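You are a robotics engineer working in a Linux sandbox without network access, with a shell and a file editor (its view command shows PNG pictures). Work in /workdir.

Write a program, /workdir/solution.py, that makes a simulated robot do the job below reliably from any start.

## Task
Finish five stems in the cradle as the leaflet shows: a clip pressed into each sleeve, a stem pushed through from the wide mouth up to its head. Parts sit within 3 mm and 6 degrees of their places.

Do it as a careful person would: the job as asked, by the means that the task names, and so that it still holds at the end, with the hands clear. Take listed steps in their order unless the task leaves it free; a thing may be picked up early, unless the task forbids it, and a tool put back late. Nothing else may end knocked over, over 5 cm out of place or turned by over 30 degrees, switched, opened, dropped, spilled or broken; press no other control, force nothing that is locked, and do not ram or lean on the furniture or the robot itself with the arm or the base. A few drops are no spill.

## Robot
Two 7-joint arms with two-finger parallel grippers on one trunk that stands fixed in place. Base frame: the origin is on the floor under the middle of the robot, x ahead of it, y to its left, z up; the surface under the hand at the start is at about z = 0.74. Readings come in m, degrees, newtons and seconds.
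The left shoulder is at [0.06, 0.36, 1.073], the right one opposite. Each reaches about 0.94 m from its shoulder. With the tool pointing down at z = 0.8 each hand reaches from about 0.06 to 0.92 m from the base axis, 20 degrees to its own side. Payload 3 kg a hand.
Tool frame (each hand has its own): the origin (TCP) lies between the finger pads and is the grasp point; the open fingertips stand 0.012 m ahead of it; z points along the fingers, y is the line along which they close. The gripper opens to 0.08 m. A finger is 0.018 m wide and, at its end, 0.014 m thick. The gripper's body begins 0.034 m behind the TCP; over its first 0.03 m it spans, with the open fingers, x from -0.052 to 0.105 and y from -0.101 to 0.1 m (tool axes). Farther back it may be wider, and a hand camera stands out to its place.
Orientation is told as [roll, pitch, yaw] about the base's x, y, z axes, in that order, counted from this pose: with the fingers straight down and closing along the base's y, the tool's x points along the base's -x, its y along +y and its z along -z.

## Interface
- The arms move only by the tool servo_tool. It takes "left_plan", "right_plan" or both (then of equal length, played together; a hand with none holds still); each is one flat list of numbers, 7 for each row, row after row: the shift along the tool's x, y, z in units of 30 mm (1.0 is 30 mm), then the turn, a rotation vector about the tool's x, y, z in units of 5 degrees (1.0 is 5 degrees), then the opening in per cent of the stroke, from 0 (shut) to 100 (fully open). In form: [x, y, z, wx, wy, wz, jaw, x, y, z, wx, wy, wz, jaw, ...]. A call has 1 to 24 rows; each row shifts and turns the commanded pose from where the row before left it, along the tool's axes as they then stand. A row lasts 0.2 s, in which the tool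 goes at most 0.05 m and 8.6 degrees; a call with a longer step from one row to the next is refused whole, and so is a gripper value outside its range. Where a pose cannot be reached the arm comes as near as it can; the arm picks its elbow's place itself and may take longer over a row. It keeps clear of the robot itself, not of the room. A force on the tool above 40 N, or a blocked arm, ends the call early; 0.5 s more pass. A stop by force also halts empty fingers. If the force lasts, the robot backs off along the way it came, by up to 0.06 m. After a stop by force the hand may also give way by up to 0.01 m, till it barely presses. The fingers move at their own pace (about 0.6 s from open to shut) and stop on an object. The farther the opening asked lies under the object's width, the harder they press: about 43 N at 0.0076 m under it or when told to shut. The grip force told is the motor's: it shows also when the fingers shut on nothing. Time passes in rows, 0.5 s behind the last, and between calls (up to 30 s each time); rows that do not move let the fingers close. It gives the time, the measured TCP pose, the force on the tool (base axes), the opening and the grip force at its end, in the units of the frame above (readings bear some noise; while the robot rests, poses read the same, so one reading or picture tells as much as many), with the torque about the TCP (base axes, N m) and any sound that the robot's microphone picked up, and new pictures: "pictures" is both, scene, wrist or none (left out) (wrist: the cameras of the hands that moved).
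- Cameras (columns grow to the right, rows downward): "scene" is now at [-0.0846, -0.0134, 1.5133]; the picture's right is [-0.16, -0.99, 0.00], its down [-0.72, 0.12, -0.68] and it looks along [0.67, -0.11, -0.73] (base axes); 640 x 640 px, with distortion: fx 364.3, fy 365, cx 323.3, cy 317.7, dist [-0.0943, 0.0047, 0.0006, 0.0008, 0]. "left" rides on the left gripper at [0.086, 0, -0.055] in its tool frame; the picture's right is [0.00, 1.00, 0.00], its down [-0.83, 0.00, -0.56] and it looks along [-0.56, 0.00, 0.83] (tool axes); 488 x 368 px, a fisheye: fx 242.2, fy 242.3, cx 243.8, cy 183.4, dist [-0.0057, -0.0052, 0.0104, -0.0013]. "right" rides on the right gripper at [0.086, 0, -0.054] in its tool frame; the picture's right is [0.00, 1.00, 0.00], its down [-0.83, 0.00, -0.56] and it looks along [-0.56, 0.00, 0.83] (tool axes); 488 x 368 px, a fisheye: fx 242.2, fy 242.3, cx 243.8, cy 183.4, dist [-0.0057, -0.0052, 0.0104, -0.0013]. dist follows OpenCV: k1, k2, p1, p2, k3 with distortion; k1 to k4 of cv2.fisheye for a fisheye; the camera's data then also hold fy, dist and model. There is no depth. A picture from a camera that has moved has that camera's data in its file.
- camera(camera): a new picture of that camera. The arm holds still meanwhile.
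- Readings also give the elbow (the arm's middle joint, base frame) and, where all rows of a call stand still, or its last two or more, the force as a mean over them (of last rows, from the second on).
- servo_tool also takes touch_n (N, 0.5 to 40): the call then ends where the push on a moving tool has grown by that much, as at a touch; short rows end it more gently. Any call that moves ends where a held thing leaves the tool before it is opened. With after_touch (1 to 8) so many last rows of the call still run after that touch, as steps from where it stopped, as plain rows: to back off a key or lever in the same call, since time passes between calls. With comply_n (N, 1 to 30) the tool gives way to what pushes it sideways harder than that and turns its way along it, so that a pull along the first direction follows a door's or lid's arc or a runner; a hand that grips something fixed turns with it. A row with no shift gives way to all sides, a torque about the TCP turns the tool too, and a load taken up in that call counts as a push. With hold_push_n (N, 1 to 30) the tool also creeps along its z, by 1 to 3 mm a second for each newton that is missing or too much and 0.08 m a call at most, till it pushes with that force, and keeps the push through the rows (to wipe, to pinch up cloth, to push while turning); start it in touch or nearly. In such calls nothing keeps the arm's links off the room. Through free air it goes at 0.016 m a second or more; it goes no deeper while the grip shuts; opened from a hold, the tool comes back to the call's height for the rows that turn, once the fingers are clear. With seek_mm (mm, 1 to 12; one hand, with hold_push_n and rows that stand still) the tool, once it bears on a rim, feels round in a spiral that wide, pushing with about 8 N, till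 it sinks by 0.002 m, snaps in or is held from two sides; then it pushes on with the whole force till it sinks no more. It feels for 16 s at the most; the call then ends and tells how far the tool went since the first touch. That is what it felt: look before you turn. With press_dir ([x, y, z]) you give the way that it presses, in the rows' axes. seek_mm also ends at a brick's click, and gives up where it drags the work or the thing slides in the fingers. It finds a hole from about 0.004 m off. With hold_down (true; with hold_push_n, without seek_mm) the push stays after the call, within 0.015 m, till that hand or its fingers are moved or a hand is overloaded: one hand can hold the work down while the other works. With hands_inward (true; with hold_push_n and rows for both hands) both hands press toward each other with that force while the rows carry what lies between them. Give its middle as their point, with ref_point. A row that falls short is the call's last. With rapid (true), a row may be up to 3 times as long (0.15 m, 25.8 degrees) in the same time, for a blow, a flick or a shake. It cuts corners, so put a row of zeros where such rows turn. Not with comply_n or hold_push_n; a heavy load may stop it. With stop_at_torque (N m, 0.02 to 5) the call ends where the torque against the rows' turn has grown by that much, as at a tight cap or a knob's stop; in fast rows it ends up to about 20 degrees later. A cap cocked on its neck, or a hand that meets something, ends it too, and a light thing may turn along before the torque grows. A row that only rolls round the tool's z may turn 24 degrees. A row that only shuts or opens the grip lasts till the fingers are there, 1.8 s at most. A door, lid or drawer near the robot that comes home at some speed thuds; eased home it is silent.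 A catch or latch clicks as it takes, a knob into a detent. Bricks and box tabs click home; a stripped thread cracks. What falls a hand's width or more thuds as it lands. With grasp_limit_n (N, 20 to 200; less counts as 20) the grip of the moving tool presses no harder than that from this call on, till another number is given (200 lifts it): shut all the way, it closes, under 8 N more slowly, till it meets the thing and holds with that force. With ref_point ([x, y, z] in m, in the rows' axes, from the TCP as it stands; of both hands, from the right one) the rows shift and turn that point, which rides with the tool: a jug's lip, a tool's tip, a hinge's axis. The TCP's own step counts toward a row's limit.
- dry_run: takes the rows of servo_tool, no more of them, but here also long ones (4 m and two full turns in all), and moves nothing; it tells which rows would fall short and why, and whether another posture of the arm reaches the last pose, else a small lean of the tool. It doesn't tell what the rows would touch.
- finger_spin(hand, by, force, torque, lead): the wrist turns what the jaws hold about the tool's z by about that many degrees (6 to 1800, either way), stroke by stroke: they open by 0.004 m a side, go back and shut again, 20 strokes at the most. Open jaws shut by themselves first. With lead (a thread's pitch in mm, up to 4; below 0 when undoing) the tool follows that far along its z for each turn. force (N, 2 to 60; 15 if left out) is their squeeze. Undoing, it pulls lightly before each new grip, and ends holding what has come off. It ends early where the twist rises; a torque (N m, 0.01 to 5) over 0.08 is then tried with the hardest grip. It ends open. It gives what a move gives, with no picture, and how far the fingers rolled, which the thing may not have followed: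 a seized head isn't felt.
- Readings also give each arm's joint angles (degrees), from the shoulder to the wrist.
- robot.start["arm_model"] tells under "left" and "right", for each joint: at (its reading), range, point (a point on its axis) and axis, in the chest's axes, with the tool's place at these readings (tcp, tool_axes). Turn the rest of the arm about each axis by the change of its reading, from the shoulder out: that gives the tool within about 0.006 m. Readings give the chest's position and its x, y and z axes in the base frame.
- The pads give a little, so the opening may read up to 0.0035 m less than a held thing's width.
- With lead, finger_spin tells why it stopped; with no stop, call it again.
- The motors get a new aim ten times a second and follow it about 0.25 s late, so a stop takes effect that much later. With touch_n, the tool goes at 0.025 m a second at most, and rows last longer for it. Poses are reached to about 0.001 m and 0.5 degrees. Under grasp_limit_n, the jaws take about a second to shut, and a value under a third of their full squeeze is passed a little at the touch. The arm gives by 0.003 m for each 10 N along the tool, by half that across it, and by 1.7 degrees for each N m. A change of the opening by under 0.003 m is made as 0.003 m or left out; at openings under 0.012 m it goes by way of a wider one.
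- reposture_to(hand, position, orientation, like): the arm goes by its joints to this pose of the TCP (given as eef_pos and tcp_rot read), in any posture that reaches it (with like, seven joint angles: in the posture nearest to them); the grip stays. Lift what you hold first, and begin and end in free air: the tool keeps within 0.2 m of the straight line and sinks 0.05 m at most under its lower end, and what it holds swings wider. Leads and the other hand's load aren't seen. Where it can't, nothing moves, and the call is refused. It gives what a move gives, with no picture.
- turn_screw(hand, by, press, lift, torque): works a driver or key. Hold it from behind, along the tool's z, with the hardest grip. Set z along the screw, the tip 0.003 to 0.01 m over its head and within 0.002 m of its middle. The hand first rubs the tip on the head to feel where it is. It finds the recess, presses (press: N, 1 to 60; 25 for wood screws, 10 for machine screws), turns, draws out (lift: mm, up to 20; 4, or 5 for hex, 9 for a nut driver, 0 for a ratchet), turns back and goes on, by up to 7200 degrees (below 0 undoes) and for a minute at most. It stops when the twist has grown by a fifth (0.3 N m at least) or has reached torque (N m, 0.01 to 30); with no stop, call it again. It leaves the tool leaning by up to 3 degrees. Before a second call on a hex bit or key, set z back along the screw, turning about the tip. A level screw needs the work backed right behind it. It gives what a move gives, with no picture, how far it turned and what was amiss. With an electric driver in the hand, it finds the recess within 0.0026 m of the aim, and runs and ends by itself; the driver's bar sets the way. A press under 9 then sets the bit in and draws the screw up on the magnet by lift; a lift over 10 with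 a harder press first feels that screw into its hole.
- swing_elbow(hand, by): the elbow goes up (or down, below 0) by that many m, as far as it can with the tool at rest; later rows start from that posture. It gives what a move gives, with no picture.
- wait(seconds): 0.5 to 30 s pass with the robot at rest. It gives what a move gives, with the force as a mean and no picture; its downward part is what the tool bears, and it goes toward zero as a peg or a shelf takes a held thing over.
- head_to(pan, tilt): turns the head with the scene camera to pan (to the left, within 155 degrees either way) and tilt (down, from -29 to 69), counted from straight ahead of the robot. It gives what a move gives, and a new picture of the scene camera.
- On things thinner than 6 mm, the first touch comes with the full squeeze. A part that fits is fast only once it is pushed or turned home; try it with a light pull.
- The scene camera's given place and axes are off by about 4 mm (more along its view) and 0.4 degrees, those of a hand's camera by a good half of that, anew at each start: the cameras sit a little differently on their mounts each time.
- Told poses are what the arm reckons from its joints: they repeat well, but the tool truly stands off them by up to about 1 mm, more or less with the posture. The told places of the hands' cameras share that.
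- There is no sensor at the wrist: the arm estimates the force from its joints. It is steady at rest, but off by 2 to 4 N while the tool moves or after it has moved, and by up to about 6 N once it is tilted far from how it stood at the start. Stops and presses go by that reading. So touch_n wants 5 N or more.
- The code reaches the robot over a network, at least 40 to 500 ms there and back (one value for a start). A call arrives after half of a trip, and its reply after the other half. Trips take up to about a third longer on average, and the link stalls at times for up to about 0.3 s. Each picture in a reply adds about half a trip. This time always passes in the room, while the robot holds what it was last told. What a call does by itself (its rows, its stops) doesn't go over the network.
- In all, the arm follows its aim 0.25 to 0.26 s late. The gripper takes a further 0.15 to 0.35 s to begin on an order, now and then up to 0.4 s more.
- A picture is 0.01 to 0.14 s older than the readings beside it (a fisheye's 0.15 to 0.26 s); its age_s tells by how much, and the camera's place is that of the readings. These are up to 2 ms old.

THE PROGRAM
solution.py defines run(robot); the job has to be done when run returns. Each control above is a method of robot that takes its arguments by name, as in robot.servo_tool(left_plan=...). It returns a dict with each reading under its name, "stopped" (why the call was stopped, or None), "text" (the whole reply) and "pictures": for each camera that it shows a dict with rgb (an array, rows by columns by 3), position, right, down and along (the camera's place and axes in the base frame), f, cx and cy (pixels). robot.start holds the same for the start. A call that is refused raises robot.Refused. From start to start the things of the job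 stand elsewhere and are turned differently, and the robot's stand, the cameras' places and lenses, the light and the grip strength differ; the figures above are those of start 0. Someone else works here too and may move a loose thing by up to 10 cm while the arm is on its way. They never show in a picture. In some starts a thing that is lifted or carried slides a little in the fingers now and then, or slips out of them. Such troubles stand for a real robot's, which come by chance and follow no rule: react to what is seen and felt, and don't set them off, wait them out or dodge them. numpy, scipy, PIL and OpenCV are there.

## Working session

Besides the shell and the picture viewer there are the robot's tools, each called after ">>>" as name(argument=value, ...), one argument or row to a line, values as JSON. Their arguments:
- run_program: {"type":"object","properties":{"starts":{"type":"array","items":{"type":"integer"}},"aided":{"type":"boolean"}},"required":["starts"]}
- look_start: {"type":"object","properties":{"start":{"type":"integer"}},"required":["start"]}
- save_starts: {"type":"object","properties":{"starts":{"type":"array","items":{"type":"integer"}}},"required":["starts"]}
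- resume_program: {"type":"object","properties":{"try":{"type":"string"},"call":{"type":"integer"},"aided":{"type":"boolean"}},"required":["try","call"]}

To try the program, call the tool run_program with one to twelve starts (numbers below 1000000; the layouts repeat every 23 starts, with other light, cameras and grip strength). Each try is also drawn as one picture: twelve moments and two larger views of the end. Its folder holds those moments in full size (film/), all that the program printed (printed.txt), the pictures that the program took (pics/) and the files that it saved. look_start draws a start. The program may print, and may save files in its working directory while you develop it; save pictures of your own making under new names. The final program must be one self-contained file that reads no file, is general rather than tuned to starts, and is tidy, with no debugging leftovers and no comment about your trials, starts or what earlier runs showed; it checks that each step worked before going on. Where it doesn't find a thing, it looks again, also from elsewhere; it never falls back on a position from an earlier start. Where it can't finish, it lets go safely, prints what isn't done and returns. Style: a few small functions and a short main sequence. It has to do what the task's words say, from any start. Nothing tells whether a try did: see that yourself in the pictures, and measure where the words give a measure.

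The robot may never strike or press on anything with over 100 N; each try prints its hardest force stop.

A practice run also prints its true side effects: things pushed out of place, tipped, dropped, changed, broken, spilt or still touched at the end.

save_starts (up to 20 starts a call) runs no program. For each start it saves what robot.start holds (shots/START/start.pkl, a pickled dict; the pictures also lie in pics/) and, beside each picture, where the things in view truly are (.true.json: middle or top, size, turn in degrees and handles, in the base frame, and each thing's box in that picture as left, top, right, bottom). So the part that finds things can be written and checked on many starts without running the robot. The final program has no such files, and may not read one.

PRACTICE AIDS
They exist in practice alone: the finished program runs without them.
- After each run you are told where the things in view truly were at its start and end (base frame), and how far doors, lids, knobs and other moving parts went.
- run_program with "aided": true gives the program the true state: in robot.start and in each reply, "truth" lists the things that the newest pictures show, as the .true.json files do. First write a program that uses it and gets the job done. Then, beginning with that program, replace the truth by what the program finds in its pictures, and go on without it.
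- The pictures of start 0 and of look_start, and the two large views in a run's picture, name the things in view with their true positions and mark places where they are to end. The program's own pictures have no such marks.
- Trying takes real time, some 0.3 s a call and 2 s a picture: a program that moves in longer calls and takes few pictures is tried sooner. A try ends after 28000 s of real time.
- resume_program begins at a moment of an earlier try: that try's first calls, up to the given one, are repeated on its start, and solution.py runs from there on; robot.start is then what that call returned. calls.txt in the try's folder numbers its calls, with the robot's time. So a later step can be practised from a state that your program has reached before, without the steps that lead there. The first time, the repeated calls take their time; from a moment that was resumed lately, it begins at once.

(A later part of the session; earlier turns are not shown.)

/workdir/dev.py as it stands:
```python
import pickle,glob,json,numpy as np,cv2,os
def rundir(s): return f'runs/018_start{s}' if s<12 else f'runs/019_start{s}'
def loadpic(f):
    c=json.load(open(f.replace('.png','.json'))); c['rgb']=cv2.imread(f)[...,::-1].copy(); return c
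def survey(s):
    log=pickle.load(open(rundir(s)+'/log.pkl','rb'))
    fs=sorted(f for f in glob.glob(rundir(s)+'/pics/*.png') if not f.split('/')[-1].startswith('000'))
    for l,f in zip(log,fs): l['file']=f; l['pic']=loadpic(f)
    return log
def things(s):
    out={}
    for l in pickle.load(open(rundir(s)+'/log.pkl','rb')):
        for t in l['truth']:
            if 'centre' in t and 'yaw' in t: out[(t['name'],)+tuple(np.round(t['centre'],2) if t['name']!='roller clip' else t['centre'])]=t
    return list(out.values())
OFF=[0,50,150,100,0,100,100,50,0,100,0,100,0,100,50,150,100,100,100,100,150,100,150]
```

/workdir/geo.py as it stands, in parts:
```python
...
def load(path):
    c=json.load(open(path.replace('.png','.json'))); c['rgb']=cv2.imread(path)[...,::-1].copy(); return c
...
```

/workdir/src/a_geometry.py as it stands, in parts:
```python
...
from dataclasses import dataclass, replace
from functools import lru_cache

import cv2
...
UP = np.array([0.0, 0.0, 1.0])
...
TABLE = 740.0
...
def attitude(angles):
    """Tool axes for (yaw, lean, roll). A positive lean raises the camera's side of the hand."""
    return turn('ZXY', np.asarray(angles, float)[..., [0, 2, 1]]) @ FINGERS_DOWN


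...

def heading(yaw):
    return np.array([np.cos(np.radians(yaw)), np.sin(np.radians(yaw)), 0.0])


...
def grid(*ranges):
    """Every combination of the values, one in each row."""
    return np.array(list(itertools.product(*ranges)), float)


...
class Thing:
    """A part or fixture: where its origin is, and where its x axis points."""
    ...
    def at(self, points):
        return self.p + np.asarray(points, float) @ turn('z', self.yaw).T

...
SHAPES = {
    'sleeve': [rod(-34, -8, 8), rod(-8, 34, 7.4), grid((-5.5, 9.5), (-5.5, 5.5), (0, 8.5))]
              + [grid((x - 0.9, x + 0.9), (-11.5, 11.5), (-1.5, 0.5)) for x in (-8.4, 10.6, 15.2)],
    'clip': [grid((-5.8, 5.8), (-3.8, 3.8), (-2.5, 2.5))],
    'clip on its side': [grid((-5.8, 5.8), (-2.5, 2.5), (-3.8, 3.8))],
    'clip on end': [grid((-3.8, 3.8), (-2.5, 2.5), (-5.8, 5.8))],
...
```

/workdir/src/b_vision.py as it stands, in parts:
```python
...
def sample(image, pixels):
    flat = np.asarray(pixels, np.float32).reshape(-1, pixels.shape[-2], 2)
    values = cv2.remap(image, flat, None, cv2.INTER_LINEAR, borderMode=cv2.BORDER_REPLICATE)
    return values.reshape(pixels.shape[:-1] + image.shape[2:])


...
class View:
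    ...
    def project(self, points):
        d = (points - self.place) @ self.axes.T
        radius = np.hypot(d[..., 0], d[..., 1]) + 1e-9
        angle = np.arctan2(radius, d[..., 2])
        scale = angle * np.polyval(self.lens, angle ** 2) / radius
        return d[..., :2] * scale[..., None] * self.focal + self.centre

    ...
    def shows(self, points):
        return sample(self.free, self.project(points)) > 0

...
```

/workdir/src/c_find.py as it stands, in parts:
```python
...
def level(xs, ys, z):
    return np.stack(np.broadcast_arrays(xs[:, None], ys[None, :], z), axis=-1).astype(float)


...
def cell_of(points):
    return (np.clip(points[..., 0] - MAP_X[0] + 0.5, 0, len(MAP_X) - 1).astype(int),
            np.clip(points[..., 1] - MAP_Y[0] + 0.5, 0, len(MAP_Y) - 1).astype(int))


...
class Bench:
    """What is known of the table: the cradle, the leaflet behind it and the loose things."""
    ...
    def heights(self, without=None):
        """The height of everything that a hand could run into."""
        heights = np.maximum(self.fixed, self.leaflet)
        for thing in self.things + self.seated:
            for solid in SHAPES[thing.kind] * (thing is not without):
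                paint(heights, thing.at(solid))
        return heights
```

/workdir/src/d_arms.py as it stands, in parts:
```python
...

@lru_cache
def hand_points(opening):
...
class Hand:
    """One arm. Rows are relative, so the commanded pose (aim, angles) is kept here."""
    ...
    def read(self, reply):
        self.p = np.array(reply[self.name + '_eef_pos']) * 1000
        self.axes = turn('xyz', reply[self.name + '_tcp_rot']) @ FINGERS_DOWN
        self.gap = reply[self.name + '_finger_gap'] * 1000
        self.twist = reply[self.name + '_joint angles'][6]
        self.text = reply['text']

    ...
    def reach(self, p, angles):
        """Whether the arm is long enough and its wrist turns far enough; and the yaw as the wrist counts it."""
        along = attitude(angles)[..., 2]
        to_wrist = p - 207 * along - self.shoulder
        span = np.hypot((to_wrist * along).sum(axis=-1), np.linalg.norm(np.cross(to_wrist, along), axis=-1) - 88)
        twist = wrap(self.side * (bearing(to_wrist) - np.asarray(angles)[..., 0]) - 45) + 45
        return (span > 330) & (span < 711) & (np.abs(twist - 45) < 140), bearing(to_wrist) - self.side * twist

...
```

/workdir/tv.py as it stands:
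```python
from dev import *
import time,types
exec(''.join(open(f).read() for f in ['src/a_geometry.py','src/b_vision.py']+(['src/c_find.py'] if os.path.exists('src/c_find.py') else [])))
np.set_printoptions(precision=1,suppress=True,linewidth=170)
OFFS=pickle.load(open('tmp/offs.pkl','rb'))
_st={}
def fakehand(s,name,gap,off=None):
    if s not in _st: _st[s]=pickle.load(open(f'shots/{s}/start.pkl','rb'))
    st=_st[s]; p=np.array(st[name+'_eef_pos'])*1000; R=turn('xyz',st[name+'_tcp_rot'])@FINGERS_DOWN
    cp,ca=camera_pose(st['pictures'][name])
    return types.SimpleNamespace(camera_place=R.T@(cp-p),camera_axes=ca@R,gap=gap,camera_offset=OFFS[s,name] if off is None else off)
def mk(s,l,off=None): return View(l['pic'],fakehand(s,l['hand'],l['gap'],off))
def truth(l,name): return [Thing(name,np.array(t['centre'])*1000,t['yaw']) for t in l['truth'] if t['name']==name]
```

View /workdir/start0/pics/000_scene.png

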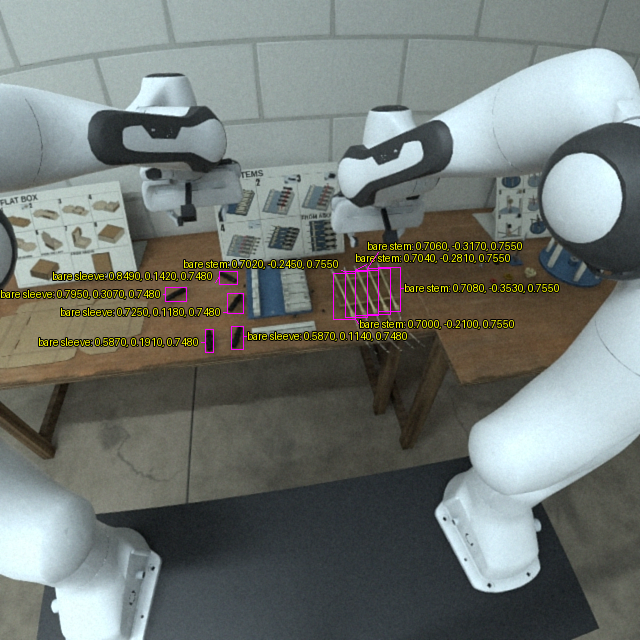

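```bash
cd /workdir && ls; ls runs | tr '\n' ' '; time python t7.py; cat mont.py; cat src/base_old.py | head -130
```

```text
calib_dev.py
calib_dev2.py
calib_dev3.py
dev.py
exp_head.py
geo.py
lib0.py
lib1.py
mont.py
pics
runs
shots
solution.py
src
start0
t1.py
t2.py
t3.py
t4.py
t5.py
t6.py
t7.py
t_cal.py
tmp
tv.py
up.py
002_start1 004_start0 005_start0 006_start0 007_start0 008_start0 009_start0 010_start0 011_start0 012_start0 013_start0 014_start0 015_start0 016_start0 017_start1 017_start2 017_start3 017_start4 018_start0 018_start1 018_start10 018_start11 018_start2 018_start3 018_start4 018_start5 018_start6 018_start7 018_start8 018_start9 019_start12 019_start13 019_start14 019_start15 019_start16 019_start17 019_start18 019_start19 019_start20 019_start21 019_start22  0 | ok ok ok ok ok | ok ok [743,-121 m3 y165 l0 o23] [644,-55 m2 y-165 l0 o23] [805,90 m1 y-90 l0 o55]
    seat 3 [('l', 90, 35), ('l', 90, 45), ('r', 90, 25), ('r', 90, 35), ('r', 90, 15), ('r', 90, 45)]
    seat 4 [('r', 90, 25), ('r', 90, 35), ('r', 90, 45)]
 1 | ok ok [850,272 m4 y180 l25 o28] ok ok | ok ok [815,-137 m4 y-180 l0 o55] [856,11 m2 y-45 l25 o23] [761,79 m3 y135 l0 o23]
    seat 3 [('l', 90, 25), ('l', 90, 35), ('l', 90, 45), ('r', 90, 25), ('r', 90, 35), ('r', 90, 15), ('r', 90, 45)]
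    seat 4 [('l', 90, 45), ('r', 90, 35), ('r', 90, 45)]
 2 | ok NONE[913. 423.] ok ok ok | ok ok ok ok [577,-133 m4 y0 l25 o23]
    seat 3 [('l', 90, 25), ('l', 90, 35), ('l', 90, 15), ('l', 90, 45), ('r', 90, 45)]
    seat 4 [('l', 90, 25), ('l', 90, 35), ('l', 90, 45)]
 3 | ok ok ok ok ok | ok [808,-6 m1 y90 l15 o19] ok ok ok
    seat 3 [('l', 90, 25), ('l', 90, 35), ('l', 90, 15), ('l', 90, 45), ('r', 90, 25), ('r', 90, 35), ('r', 90, 45)]
    seat 4 [('l', 90, 35), ('l', 90, 45)]
 4 | ok ok ok NONE[858. 134.] ok NONE[801. 150.] NONE[786. 155.] | ok ok ok ok ok
 5 | ok ok [703,183 m4 y0 l25 o28] ok ok | ok ok [881,114 m2 y165 l25 o23] ok ok
 6 | ok ok ok ok ok | [657,-14 m3 y-180 l0 o23] ok NONE[881. -51.] ok NONE[852.  86.]
 7 | ok ok ok ok ok | ok ok ok ok [646,-10 m1 y-45 l0 o23]
 8 | ok ok ok ok ok | ok [786,29 m2 y-30 l-15 o23] [641,-75 m2 y-120 l0 o23] ok [743,2 m2 y-180 l0 o23]
 9 | ok ok ok ok NONE[859. 231.] | NONE[649. 181.] ok NONE[717.  86.] NONE[692.  84.] [767,-16 m2 y-15 l0 o23]
10 | ok ok ok ok ok | ok ok ok ok NONE[881.  75.]
11 | [766,236 m4 y0 l25 o28] ok ok ok ok | ok ok ok ok ok
12 | ok ok ok [804,164 m4 y180 l25 o28] ok | ok ok ok ok [865,-179 m4 y0 l-15 o23]
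13 | ok [729,138 m4 y0 l25 o28] ok ok ok | ok NONE[833. -40.] ok ok ok
14 | ok ok ok ok [874,176 m4 y0 l25 o28] | ok ok [624,1 m3 y165 l25 o23] ok NONE[880. -92.]
15 | ok ok ok ok ok | ok ok ok ok NONE[893. 160.]
16 | ok ok ok ok ok | ok ok ok ok ok
17 | ok [856,115 m3 y180 l35 o28] ok ok ok | [686,31 m3 y30 l0 o23] [639,88 m3 y0 l15 o23] ok ok ok
18 | ok ok [888,297 m4 y180 l-15 o28] ok [848,-178 m4 y180 l25 o28] [757,-145 m4 y180 l15 o28] | ok [893,98 m1 y-45 l25 o55] ok ok NONE[752.  76.]
19 | ok ok ok [878,172 m4 y180 l25 o28] ok | ok ok ok ok ok
20 | ok ok ok ok ok | ok ok ok ok [612,101 m4 y-180 l15 o23]
21 | ok ok ok ok ok | ok ok ok ok ok
22 | ok ok ok [902,301 m4 y180 l25 o28] ok | ok ok ok ok [789,-10 m4 y-135 l0 o23]
import sys,cv2,numpy as np
# mont.py out scale cols gamma x0 y0 w h files...   (crop in the 180-degree turned picture)
out,s,cols,g=sys.argv[1],float(sys.argv[2]),int(sys.argv[3]),float(sys.argv[4]); x0,y0,w,h=map(int,sys.argv[5:9])
ims=[]
for f in sys.argv[9:]:
    im=cv2.imread(f)[::-1,::-1][y0:y0+h,x0:x0+w]
    im=cv2.resize((255*(im/255.)**g).astype(np.uint8),None,fx=s,fy=s,interpolation=cv2.INTER_CUBIC)
    cv2.putText(im,f.split('/')[-1][:-4],(3,14),0,0.5,(0,255,255),1); ims.append(im)
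while len(ims)%cols: ims.append(ims[0]*0)
cv2.imwrite(out,np.vstack([np.hstack(ims[i:i+cols]) for i in range(0,len(ims),cols)]))
import cv2
import numpy as np
from scipy.ndimage import map_coordinates
from scipy.optimize import least_squares, minimize
from scipy.spatial.transform import Rotation

UP = np.array([0.0, 0.0, 1.0])
FINGERS_DOWN = np.diag([-1.0, 1.0, -1.0])


# ---------------------------------------------------------------- geometry

def turn(axes, angles):
    return Rotation.from_euler(axes, angles, degrees=True).as_matrix()


def attitude(angles):
    """Tool axes for (yaw, lean, roll). A positive lean raises the camera's side of the hand."""
    yaw, lean, roll = angles
    return turn('ZXY', [yaw, roll, lean]) @ FINGERS_DOWN


def wrap(angle):
    return (angle + 180) % 360 - 180


def bearing(vector):
    return np.degrees(np.arctan2(vector[1], vector[0]))


def angle_between(a, b):
    return np.degrees(Rotation.from_matrix(a.T @ b).magnitude())


class View:
    """A hand camera's picture; its place is corrected by an offset in the tool's axes."""

    def __init__(self, picture, offset=np.zeros(3)):
        self.rgb = picture['rgb']
        self.place = np.array(picture['position']) * 1000 + offset
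        self.axes = np.array([picture[key] for key in ('right', 'down', 'along')], float)
        self.focal = np.array([picture['f'], picture['fy']])
        self.centre = np.array([picture['cx'], picture['cy']])
        self.lens = np.r_[picture['dist'][::-1], 1.0]

    def project(self, points):
        d = (points - self.place) @ self.axes.T
        radius = np.hypot(d[..., 0], d[..., 1]) + 1e-9
        angle = np.arctan2(radius, d[..., 2])
        scale = angle * np.polyval(self.lens, angle ** 2) / radius
        return d[..., :2] * scale[..., None] * self.focal + self.centre


# ---------------------------------------------------------------- the arms

class Hand:
    """One arm. Rows are relative, so the commanded pose (aim, aim_axes) is kept here."""

    def __init__(self, robot, name):
        self.robot, self.name = robot, name
        self.side = 1 if name == 'left' else -1
        self.shoulder = (np.array(robot.start['chest position'])
                         + robot.start['arm_model'][name]['point'][0]) * 1000
        self.offset = np.zeros(3)
        self.read(robot.start)
        self.jaw = self.gap
        self.sync()

    def read(self, reply):
        self.p = np.array(reply[self.name + '_eef_pos']) * 1000
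        self.axes = turn('xyz', reply[self.name + '_tcp_rot']) @ FINGERS_DOWN
        self.gap = reply[self.name + '_finger_gap'] * 1000
        self.force = np.array(reply[self.name + '_contact_force'])
        self.twist = reply[self.name + '_joint angles'][6]
        self.text = reply['text']

    def sync(self):
        self.aim, self.aim_axes = self.p, self.axes
        yaw, roll, lean = Rotation.from_matrix(self.axes @ FINGERS_DOWN).as_euler('ZXY', degrees=True)
        rough = bearing(self.p - self.shoulder) + self.side * self.twist
        self.angles = np.array([rough + wrap(yaw - rough), lean, roll])

    def rows(self, way, step, swing):
        """Servo rows through a list of (place, angles), from the commanded pose on."""
        rows, p, axes, angles = [], self.aim, self.aim_axes, self.angles
        for goal, goal_angles in way:
            start, change = p, np.subtract(goal_angles, angles)
            count = int(np.ceil(max(np.linalg.norm(goal - p) / step, np.linalg.norm(change) / swing, 1)))
            for share in np.arange(1, count + 1) / count:
                next_p, next_axes = start + (goal - start) * share, attitude(angles + change * share)
                spin = Rotation.from_matrix(axes.T @ next_axes).as_rotvec(degrees=True)
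                rows.append(np.r_[axes.T @ (next_p - p) / 30, spin / 5, np.clip(self.jaw / 0.8, 0, 100)])
                p, axes = next_p, next_axes
            angles = angles + change
        return rows

    def follow(self, way, jaw=None, step=40, swing=8, rest=0, **options):
        """Moves through the poses; False if the move was stopped."""
        self.jaw = self.jaw if jaw is None else jaw
        rows = self.rows(way + way[-1:] * rest, step, swing)
        stopped = False
        while rows and not stopped:
            plan = {self.name + '_plan': np.ravel(rows[:24]).tolist()}
            reply = self.robot.servo_tool(**plan, **options)
            self.read(reply)
            stopped, rows = bool(reply['stopped']) or 'out of reach' in self.text, rows[24:]
        self.aim, self.angles = np.array(way[-1][0], float), np.array(way[-1][1], float)
        self.aim_axes = attitude(self.angles)
        if stopped:
            self.sync()
        return not stopped

    def go(self, p, angles=None, **options):
        return self.follow([(p, self.angles if angles is None else angles)], **options)

    def look(self):
        reply = self.robot.camera(camera=self.name)
        self.truth = reply.get('truth')
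        return View(reply['pictures'][self.name], self.axes @ self.offset)

    def reaches(self, p, angles):
        """Whether the wrist is within the arm's length and the last joints within their ranges."""
        along = attitude(angles)[:, 2]
        to_wrist = p - 207 * along - self.shoulder
        span = np.hypot(to_wrist @ along, np.linalg.norm(np.cross(to_wrist, along)) - 88)
        twist = self.side * (bearing(to_wrist) - angles[0])
        return 330 < span < 711 and -95 < twist < 185
real	0m32.396s
user	0m31.953s
sys	0m0.708s
```

```bash
cd /workdir && cat > t8.py <<'EOF'
from tv import *
cases=[(2,913,423),(4,858,134),(9,859,231),(6,881,-51),(6,852,86),(9,649,181),(9,705,85),(10,881,75),(13,833,-40),(14,880,-92),(15,893,160),(18,752,76)]
ims=[]
for s,x,y in cases:
    best=None
    for l in survey(s):
        v=mk(s,l); p=np.array([x,y,742.])
        if not v.shows(p[None])[0]: continue
        d=np.linalg.norm(v.place-p)
        if best is None or d<best[0]: best=(d,v,l)
    if best is None: ims.append(np.zeros((320,320,3),np.uint8)); continue
    d,v,l=best
    pl=level(x+80-np.arange(320)*.5,y+80-np.arange(320)*.5,742)
    im=sample(l['pic']['rgb'],v.project(pl))[...,::-1]
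    im=(255*(im/255.)**0.7).astype(np.uint8).copy()
    cv2.putText(im,f'{s}: {x},{y} (cradle y{y+67-OFF[s]})',(3,14),0,0.5,(0,255,255),1); cv2.circle(im,(160,160),20,(0,0,255),1); ims.append(im)
cv2.imwrite('tmp/cases.png',np.vstack([np.hstack(ims[i:i+4]) for i in range(0,12,4)]))
EOF
python t8.py
```

```text
(no output)
```

View /workdir/tmp/cases.png

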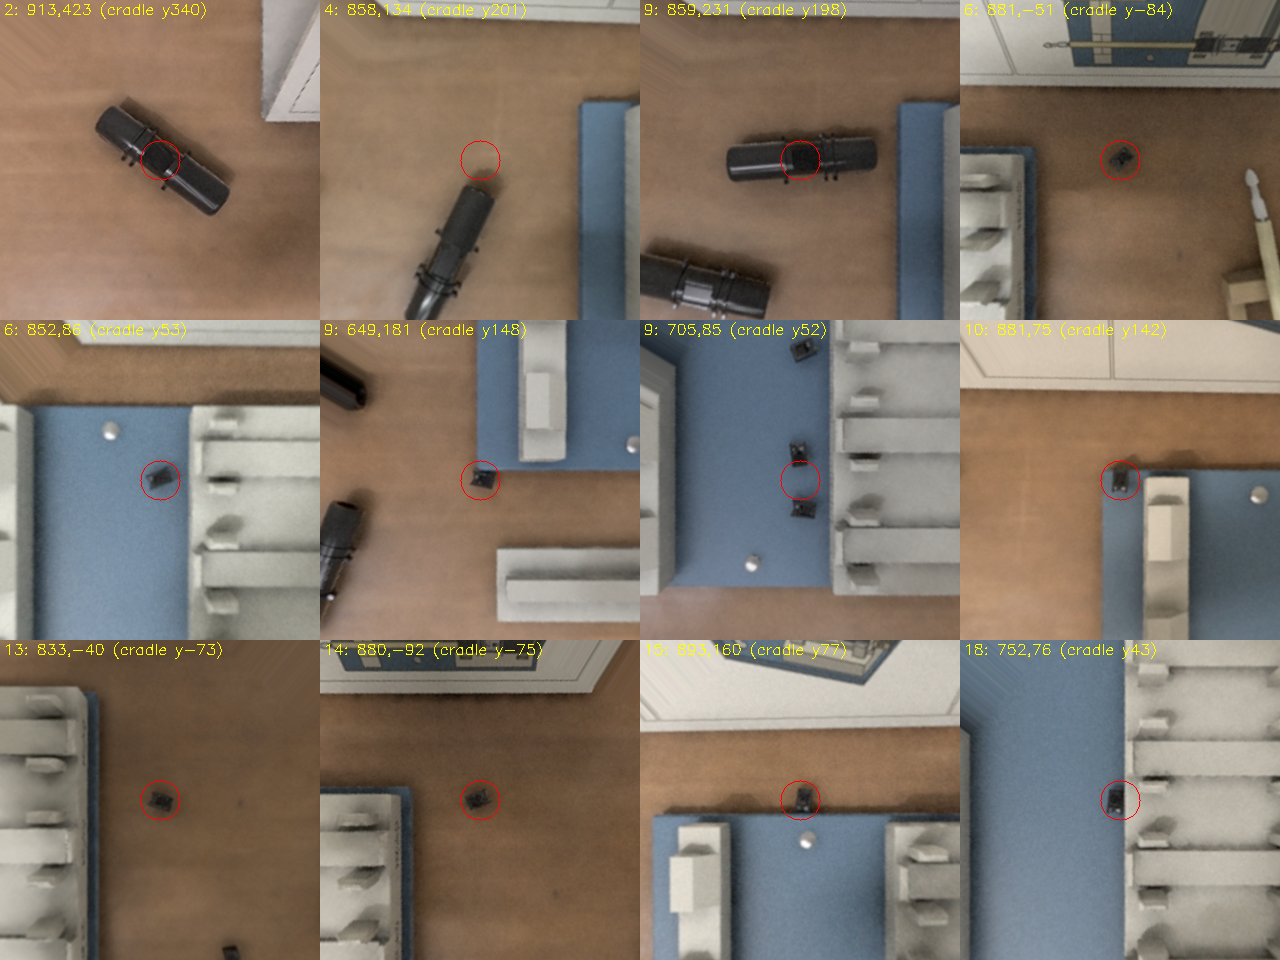

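```bash
cd /workdir && python - <<'EOF'
import re
s=open('src/a_geometry.py').read()
s=s.replace("""def heading(yaw):
    return np.array([np.cos(np.radians(yaw)), np.sin(np.radians(yaw)), 0.0])
""","""def heading(yaw):
    return np.stack([np.cos(np.radians(yaw)), np.sin(np.radians(yaw)), np.zeros_like(yaw)], axis=-1)
""").replace("from functools import lru_cache\n","")
open('src/a_geometry.py','w').write(s)
s=open('src/d_arms.py').read()
a=s.index('@lru_cache'); b=s.index('class Hand:')
s=s[:a]+s[b:]
s=s.replace("span < 711","span < 715")
open('src/d_arms.py','w').write(s)
EOF
cat > src/e_plan.py <<'EOF'


# ---------------------------------------------------------------- planning

def hand_model():
    """Points on the underside of the shut hand, and how far each moves with the opening."""
    across = np.linspace(-1, 1, 15)
    fingers = np.vstack([grid(xs, across * outer, [z]) for xs, outer, z in (
        ((-8.7, 0, 8.7), 14, 12), ((-8.7, 8.7), 14, 4), ((-8.7, 8.7), 15, -6), ((-8.7, 8.7), 28, -20))])
    body = np.vstack([grid((-21, 0, 21), np.linspace(-100, 100, 23), [-33.5]), grid((-32, 32), across * 100, [-70]),
                      grid((-52, -36), (-16, 0, 16), (-39, -77)), grid((74, 90, 107), (-20, -7, 7, 20), (-46, -79)),
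                      grid((-50, 50), (-30, 0, 30), (-105, -200))])
    spread = np.r_[np.resize(across / 2, len(fingers)), np.zeros(len(body))]
    return np.vstack([fingers, body]), np.outer(spread, [0, 1, 0])


HAND_POINTS, HAND_SPREAD = hand_model()


def hand_points(p, angles, opening):
    return p[..., None, :] + (HAND_POINTS + np.multiply.outer(opening, HAND_SPREAD)) @ np.swapaxes(attitude(angles), -1, -2)


def grasp_table(middle, angles, opening, cost, lies=0, square=False):
    """Hand poses in a part's frame, with the pads' lowest edge across `middle`.

    `lies` is the hand's yaw to the part once the jaws have turned it; a square grasp holds it by its ends.
    """
    corner = np.array([0, 0, 12]) + np.outer(np.sign(angles[:, 1]), [-8.7, 0, 0])
    lift = np.abs(np.sin(np.radians(angles[:, 2]))) * (opening / 2 + 14)
    table = np.recarray(len(angles), [('tcp', float, 3), ('angles', float, 3), ('opening', float), ('cost', float),
                                      ('lies', float), ('square', bool)])
    table.tcp = middle + np.outer(lift, UP) - np.einsum('nij,nj->ni', attitude(angles), corner)
    table.angles, table.opening, table.cost, table.lies, table.square = angles, opening, cost, lies, square
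    return table


def patch_shift(lean, depth):
    """A leaning pad touches a part in a triangle: how far behind that its lowest corner is."""
    return np.sign(lean) * np.minimum(0.67 * depth / np.tan(np.radians(2 * np.abs(lean) + 1e-6)), 2 + depth / 2.2)


def sleeve_grasps():
    """By the ends, or across the barrel; an askew sleeve turns between the jaws."""
    leans = (0, 15, 25, 35, 45, -15)
    yaw, lean, x, z = grid((90, -90), leans, (0, -3, 3), (-3, 1.5)).T
    middle = heading(yaw) * patch_shift(lean, 8 - z)[:, None] + np.c_[x, 0 * x, z]
    ends = grasp_table(middle, np.c_[yaw, lean, 0 * yaw], 80.0, abs(lean - 27) / 20 + abs(x) / 2 + (z + 3) / 3, yaw, True)
    lies, askew, lean, x = grid((0, 180), range(-45, 46, 15), leans, (-21, 26)).T
    middle = heading(lies + askew) * patch_shift(lean, 7)[:, None] + np.c_[x, 0 * x, 0 * x - 4.5]
    sides = grasp_table(middle, np.c_[lies + askew, lean, 0 * lean], 28 + 0.7 * abs(askew),
                        2 + abs(askew) / 15 + abs(lean - 20) / 20, lies)
    return np.concatenate([ends, sides]).view(np.recarray)


def clip_grasps(kind):
    """Besides the square grasps: askew ones, ones by an edge, and ones in which a finger sweeps the clip along."""
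    length, _, height = 2 * SHAPES[kind][0].max(axis=0)
    yaw, lean, roll, aside, sweep = grid(range(-180, 180, 15), (0, 10, 20, 25, 30, 35, 45, -15), (0, -4, 4),
                                         range(-2, 3), (0, -3, 3, -16, 16, -28, 28)).T
    lies = np.round(yaw / 90) * 90
    square = (abs(yaw) == 90) & (roll == 0) & (sweep == 0) & (abs(aside) <= (lean == 0))
    cost = 1.5 * ~square + abs(yaw - lies) / 20 + abs(sweep) / 8 + abs(aside) / 2 + abs(roll) / 2 + abs(lean - 20) / 40
    shift = patch_shift(lean, height - 0.6) + aside * np.where(lean == 0, 4.2, 2)
    middle = heading(yaw) * shift[:, None] + heading(yaw + 90) * sweep[:, None] + (0.6 - height / 2) * UP
    opening = length + 7 + abs(yaw - lies) / 20 + 2 * np.maximum(abs(sweep) - 1, 0)
    return grasp_table(middle, np.c_[yaw, lean, roll], opening, cost, lies, square)[(roll == 0) | (abs(sweep) < 4)]


def presses():
    """Poses of the shut hand in which its lowest point is at the origin."""
    yaw, lean, roll, along = grid(range(-180, 180, 15), (0, 10, 20, 30, 40, -15), range(-16, 17, 8), (-1, 0, 1)).T
    middle = heading(yaw + 90) * (14 * np.sign(roll) + 10 * along)[:, None]
    cost = abs(roll) / 6 + abs(along) + abs(lean) / 20
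    return grasp_table(middle, np.c_[yaw, lean, roll], 0.0, cost)[(roll == 0) | (along == 0)]


GRASPS = {kind: clip_grasps(kind) if 'clip' in kind else sleeve_grasps() for kind in SHAPES if kind[:4] in ('clip', 'slee')}
PRESSES = presses()


def pose_on(part, grasp):
    return part.at(grasp.tcp), grasp.angles + [part.yaw, 0, 0]


class Room:
    """The free space above the table."""

    def __init__(self, heights):
        margins = (1, 2, 4, 7, 12)
        grown = [maximum_filter(heights, 2 * margin + 1) for margin in margins]
        self.maps = [tops + (margin - 1) / 2 * (tops > TABLE + 20) for tops, margin in zip(grown, margins)]

    def leeway(self, points):
        """How many of the five ever wider margins round each set of points are free."""
        cells = cell_of(points)
        return sum((heights[cells] < points[..., 2]).all(axis=-1) for heights in self.maps)

    def cost(self, hand, p, angles, opening):
        """What the hand risks in each of the poses: infinite if it is blocked or out of reach."""
        cost = np.full(len(p), np.inf)
        near = np.flatnonzero(hand.reach(p, angles)[0])
        for some in np.array_split(near, len(near) // 1000 + 1) * (len(near) > 0):
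            leeway = self.leeway(hand_points(p[some], angles[some], np.broadcast_to(opening, len(p))[some]))
            cost[some] = np.array([np.inf, 6, 3, 1.2, 0.4, 0])[leeway]
        return cost

    def cheapest(self, hands, grasps, *places):
        """The cost, hand and grasp that suit a part best at all of these places."""
        options = []
        for hand in hands:
            cost = grasps.cost.copy()
            for part in places:
                left = np.isfinite(cost)
                cost[left] += self.cost(hand, *pose_on(part, grasps[left]), grasps.opening[left]) if left.any() else 0
            options.append((cost.min(), hand, grasps[cost.argmin()]))
        return min(options, key=lambda option: option[0])
EOF
cat > t7.py <<'EOF'
from tv import *
import sys
exec(open('src/d_arms.py').read()+open('src/e_plan.py').read())
print({k:len(v) for k,v in GRASPS.items()},len(PRESSES),len(HAND_POINTS))
def setup(s):
    st=pickle.load(open(f'shots/{s}/start.pkl','rb')); H=[Hand(types.SimpleNamespace(start=st),n) for n in('left','right')]
    B=Bench(Thing('cradle',np.array([770,-67+OFF[s],740.]),0),[mk(s,survey(s)[0])]); lf,bar=pickle.load(open(f'tmp/clutter{s}.pkl','rb')); B.leaflet=lf.astype(np.float32)
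    T=things(s); P=lambda t:np.array(t['centre'])*1000
    fixed=[Thing(*b) for b in bar]+[Thing('stem',P(t)-101.5*heading(t['yaw']),t['yaw']) for t in T if t['name']=='bare stem']
    sl=[Thing('sleeve',P(t)*[1,1,0]+748*UP,t['yaw']) for t in T if t['name']=='bare sleeve']; cl=[Thing('clip',P(t)*[1,1,0]+(742.5 if P(t)[2]<748 else 750.5)*UP,t['yaw']) for t in T if t['name']=='roller clip']
    if s==4: sl=sl[:5]
    seats=[Thing('sleeve',B.cradle.at([45*k-90,0,35]),90) for k in range(5)]
    return H,B,fixed,sl,cl,seats
if __name__=='__main__':
  for s in (map(int,sys.argv[1:]) if len(sys.argv)>1 else range(23)):
    H,B,fixed,sl,cl,seats=setup(s); t0=time.time()
    txt=f'{s:2d}'
    for parts,others,seatings in ((sl,sl+cl,[[]]),(cl,cl,[seats,[]])):
        B.things=fixed+others; txt+=' |'
        for p in parts:
            for B.seated in seatings:
                c,h,g=Room(B.heights(p)).cheapest(H,GRASPS[p.kind],p)
                if c<(2 if p.kind=='sleeve' else 3.5): txt+=' ok'+'*'*(p.kind=='clip' and not B.seated); break
            else:
                txt+=f' [{p.p[0]:.0f},{p.p[1]:.0f} '+(f'c{c:.1f}/{g.cost:.1f} {g.angles.astype(int)} o{g.opening:.0f}]' if c<99 else 'NONE]')
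    print(txt,f'{time.time()-t0:.0f}s')
EOF
time python t7.py
```

```text
{'sleeve': 240, 'clip': 12480, 'clip on its side': 12480, 'clip on end': 12480} 1008 282
 0 | ok ok [849,142 c2.1/2.1 [ 90 -15   0] o80] ok ok | ok ok [743,-121 c3.7/2.5 [165  10   0] o19] [644,-55 c4.0/2.8 [-180   10    0] o19] [805,90 c4.2/3.0 [-90   0   0] o19] 2s
 1 | ok ok ok ok ok | ok ok [815,-87 c3.5/3.1 [165 -15   0] o19] [856,61 c4.2/3.8 [-45  20   0] o21] [761,129 c4.9/4.5 [135  10   0] o21] 1s
 2 | ok [913,423 c5.2/5.2 [135  25   0] o60] ok ok ok | ok ok ok ok ok 1s
 3 | ok ok ok ok ok | ok ok ok ok ok 1s
 4 | ok ok ok [858,134 c3.2/3.2 [15 15  0] o38] ok | ok ok ok ok ok 1s
 5 | ok ok [703,283 c2.2/2.2 [ 0 15  0] o28] ok ok | ok ok ok ok ok 1s
 6 | ok ok ok ok ok | ok ok [881,-51 NONE] ok [852,86 NONE] 1s
 7 | ok ok ok ok ok | ok ok ok ok [646,40 c5.7/4.5 [135  10   0] o21] 2s
 8 | ok ok ok ok ok | ok [786,29 c4.8/4.4 [-30 -15   0] o20] [641,-75 c4.5/3.2 [60 10  0] o20] ok ok 2s
 9 | ok ok ok ok [859,231 c2.0/1.6 [-90  25   0] o80] | [649,181 c3.7/2.5 [-90  20   0] o19] ok [717,86 c5.7/4.5 [-120    0    0] o20] [692,84 c7.1/4.1 [-180   10    4] o23] [767,84 c4.2/3.8 [-15   0   0] o19] 2s
10 | ok ok ok ok ok | ok ok ok ok [881,75 NONE] 2s
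11 | [766,336 c2.2/2.2 [ 0 15  0] o28] ok ok ok ok | ok ok ok ok ok 1s
12 | ok ok ok ok ok | ok ok ok ok ok 2s
13 | ok ok ok ok ok | ok [833,-40 c5.3/4.9 [-30 -15   0] o20] ok ok ok 2s
14 | ok ok ok ok [874,226 c2.2/2.2 [ 0 15  0] o28] | ok ok ok ok [880,-92 c4.5/4.1 [-90  25  -4] o19] 2s
15 | ok ok ok ok ok | ok ok ok ok [893,160 c7.1/4.1 [ 0 25  4] o19] 2s
16 | ok ok ok ok ok | ok ok ok ok ok 2s
17 | ok [856,215 c3.1/2.8 [180  35   0] o28] ok ok ok | [686,131 c4.4/4.0 [30  0  0] o20] ok ok ok ok 2s
18 | ok ok [888,397 c3.8/3.8 [180 -15   0] o28] ok [848,-78 c3.2/3.2 [195  15   0] o38] [757,-45 c2.6/2.2 [180  15   0] o28] | ok [893,198 c6.2/5.8 [-60  30   4] o20] ok ok [752,76 c9.0/3.0 [90  0  0] o19] 2s
19 | ok ok ok [878,272 c2.2/2.2 [180  15   0] o28] ok | ok ok ok ok ok 2s
20 | ok ok ok ok ok | ok ok ok ok ok 1s
21 | ok ok ok ok [854,432 c2.1/2.1 [-90 -15   0] o80] | ok ok ok ok ok 1s
22 | ok ok ok [902,451 c2.2/2.2 [180  25   0] o28] ok | ok ok ok ok [789,140 c4.2/3.8 [-135   20    0] o21] 1s
real	0m41.283s
user	0m39.244s
sys	0m2.188s
```

```bash
cd /workdir && cat runs/008_start0/printed.txt | head -60; ls runs/008_start0/pics | head -40; head -c 1500 runs/008_start0/calls.txt
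```

```text
l go [680.3 -64.5 799. ] err [ 0.1 -1.2 -0.9] [0.3 0.1 0.2] F [-1.1  0.2  0.8] gap 0.0105 q [35 57 -1 70  0 53 34] t 45.9
  !! left stopped in row 1 (left hand): the force on the tool changed by as much []
l go [680.3 -64.5 785. ] err [ 0.4 -1.1 11.8] [0.3 0.1 0.2] F [-1.   0.6  1.7] gap 0.0105 q [35 58 -1 70  0 53 34] t 47.4
    T bare sleeve [0.68, -0.067, 0.776] 90.0 0 [0.767, 0.784] [0.068, 0.023, 0.017]
    T roller clip [0.68, -0.066, 0.786] 90.0 0 [0.783, 0.788] [0.012, 0.008, 0.005]
l go [680.7 -65.6 795.8] err [0.1 0.  1. ] [0. 0. 0.] F [-1.1  0.8  3.7] gap 0.0105 q [35 58 -1 70  0 53 34] t 49.8
    T bare sleeve [0.68, -0.067, 0.776] 90.0 0 [0.767, 0.784] [0.068, 0.023, 0.017]
    T roller clip [0.68, -0.066, 0.785] 90.0 0 [0.783, 0.788] [0.012, 0.008, 0.005]
l go [680.7 -65.6 794.8] err [ 0.1 -0.1  1.9] [-0.1 -0.   0. ] F [-1.8  1.4  5.6] gap 0.0105 q [35 58 -1 70  0 53 34] t 52.3
    T bare sleeve [0.68, -0.067, 0.776] 90.0 0 [0.767, 0.784] [0.068, 0.023, 0.017]
    T roller clip [0.68, -0.066, 0.785] 90.0 0 [0.783, 0.788] [0.012, 0.008, 0.005]
l go [680.7 -65.6 793.8] err [0.1 0.  2.9] [-0.1 -0.2  0.1] F [-0.4  1.   6.4] gap 0.0105 q [35 58 -1 70  0 52 34] t 54.8
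    T bare sleeve [0.68, -0.067, 0.776] 90.0 0 [0.767, 0.784] [0.068, 0.023, 0.017]
    T roller clip [0.68, -0.066, 0.785] 90.0 0 [0.783, 0.788] [0.012, 0.008, 0.005]
l go [680.7 -65.6 796.3] err [ 0.1 -0.1  0.5] [0. 0. 0.] F [-1.2  0.9  4.2] gap 0.0105 q [35 58 -1 70  0 53 34] t 56.9
l grip 0.02 0.0195 0.1 [-0.5  0.3  0.5] [-0.6  1.   3.3]
l go [720.7 -65.6 806.3] err [-0.2  0.4 -0.5] [-0.   0.1  0. ] F [ 1.5 -0.3  0.8] gap 0.0195 q [33 66 -1 53  1 62 33] t 60.0
    T bare sleeve [0.68, -0.067, 0.776] 90.0 0 [0.767, 0.784] [0.068, 0.023, 0.017]
    T roller clip [0.68, -0.066, 0.785] 90.0 0 [0.783, 0.788] [0.012, 0.008, 0.005]
l grip 0.0 0.0 0.9 [-0.2  0.4 -0.4] [ 1.5 -0.2  1. ]
l go [685.8 -64.5 803. ] err [-0.8 -0.3  0.7] [-0.1 -0.1  0. ] F [ 0.2 -1.2  0.9] gap 0.0 q [35 57 -1 69  0 53 34] t 64.3
  !! left stopped in row 1 (left hand): the force on the tool changed by as much []
l go [685.8 -64.5 785. ] err [-0.5 -0.1 15.4] [-0.1 -0.   0. ] F [0.9 0.1 2.2] gap 0.0 q [35 58 -1 69  0 54 34] t 65.9
    T bare sleeve [0.68, -0.067, 0.776] 90.0 0 [0.767, 0.784] [0.068, 0.023, 0.017]
    T roller clip [0.68, -0.066, 0.785] 90.0 0 [0.783, 0.788] [0.012, 0.008, 0.005]
l go [685.3 -64.6 799.4] err [0.  0.  0.9] [0. 0. 0.] F [0.7 0.2 3.6] gap 0.0 q [35 58 -1 69  0 54 34] t 68.4
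l go [685.3 -64.6 798.4] err [ 0.2 -0.1  1.8] [ 0.  -0.1  0. ] F [0.5 0.6 5.1] gap 0.0 q [35 58 -1 69  0 54 34] t 70.0
l go [685.3 -64.6 797.4] err [ 0.5 -0.1  2.7] [ 0.  -0.1  0. ] F [0.1 1.  6.6] gap 0.0 q [35 58 -1 69  0 54 34] t 71.7
l go [685.3 -64.6 796.4] err [ 0.3 -0.1  3.6] [ 0.  -0.1  0. ] F [0.7 0.9 8.1] gap 0.0 q [35 58 -1 69  0 53 34] t 73.4
l go [685.3 -64.6 795.4] err [ 0.7 -0.2  4.5] [ 0.  -0.1  0. ] F [0.  1.1 9.9] gap 0.0 q [35 58 -1 69  0 53 34] t 75.0
l go [685.3 -64.6 794.4] err [ 0.7 -0.3  5.4] [-0.1 -0.2  0. ] F [-0.3  1.5 11.2] gap 0.0 q [35 58 -1 69  0 53 34] t 76.6
l go [685.3 -64.6 793.4] err [ 0.8 -0.2  6.4] [-0.1 -0.2  0. ] F [-0.7  0.6 12.6] gap 0.0 q [34 58 -1 69  0 53 34] t 78.2
  !! left  ['heard: snap']
l go [685.3 -64.6 792.4] err [0.5 0.  6.4] [ 0.  -0.1  0. ] F [-3.   3.1 13.8] gap 0.0 q [35 58 -1 69  0 53 34] t 79.8
l go [685.3 -64.6 807.4] err [ 0.6  0.4 -0.3] [ 0.1  0.  -0. ] F [-0.1 -1.2  0.8] gap 0.0 q [35 57 -1 69  0 54 34] t 81.2
l go [725.3 -64.6 807.4] err [0.5 0.1 0.1] [0. 0. 0.] F [-0.4 -1.4  0.6] gap 0.0 q [33 68 -1 50  0 63 33] t 82.7
    T bare sleeve [0.68, -0.067, 0.776] 90.0 0 [0.767, 0.784] [0.068, 0.023, 0.017]
    T roller clip [0.68, -0.065, 0.784] 90.0 0 [0.782, 0.787] [0.012, 0.008, 0.005]
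036_left.json
036_left.png
039_left.json
039_left.png
042_left.json
042_left.png
044_left.json
044_left.png
046_left.json
046_left.png
051_left.json
051_left.png
057_left.json
057_left.png
070_left.json
070_left.png
1 1.8 s servo_tool
2 5.2 s servo_tool
3 6.8 s servo_tool
4 9.0 s servo_tool
5 9.6 s camera
6 11.3 s servo_tool
7 14.5 s servo_tool
8 15.9 s servo_tool
9 16.4 s camera
10 18.4 s servo_tool
11 18.9 s camera
12 20.8 s servo_tool
13 22.1 s servo_tool
14 22.7 s camera
15 24.2 s servo_tool
16 27.8 s servo_tool
17 29.3 s servo_tool
18 31.1 s servo_tool
19 32.4 s servo_tool
20 33.0 s camera
21 35.6 s servo_tool
22 36.3 s camera
23 38.2 s servo_tool
24 38.8 s camera
25 42.5 s servo_tool
26 43.8 s servo_tool
27 44.4 s camera
28 45.9 s servo_tool
29 47.4 s servo_tool
30 48.0 s camera
31 49.8 s servo_tool
32 50.3 s camera
33 52.3 s servo_tool
34 52.9 s camera
35 54.8 s servo_tool
36 55.3 s camera
37 56.9 s servo_tool
38 58.5 s servo_tool
39 60.0 s servo_tool
40 60.5 s camera
41 62.9 s servo_tool
42 64.3 s servo_tool
43 65.9 s servo_tool
44 66.5 s camera
45 68.4 s servo_tool
46 70.0 s servo_tool
47 71.7 s servo_tool
48 73.4 s servo_tool
49 75.0 s servo_tool
50 76.6 s servo_tool
51 78.2 s servo_tool
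52 79.8 s servo_tool
53 81.2 s servo_tool
54 82.7 s servo_tool
55 83.3 s camera
```

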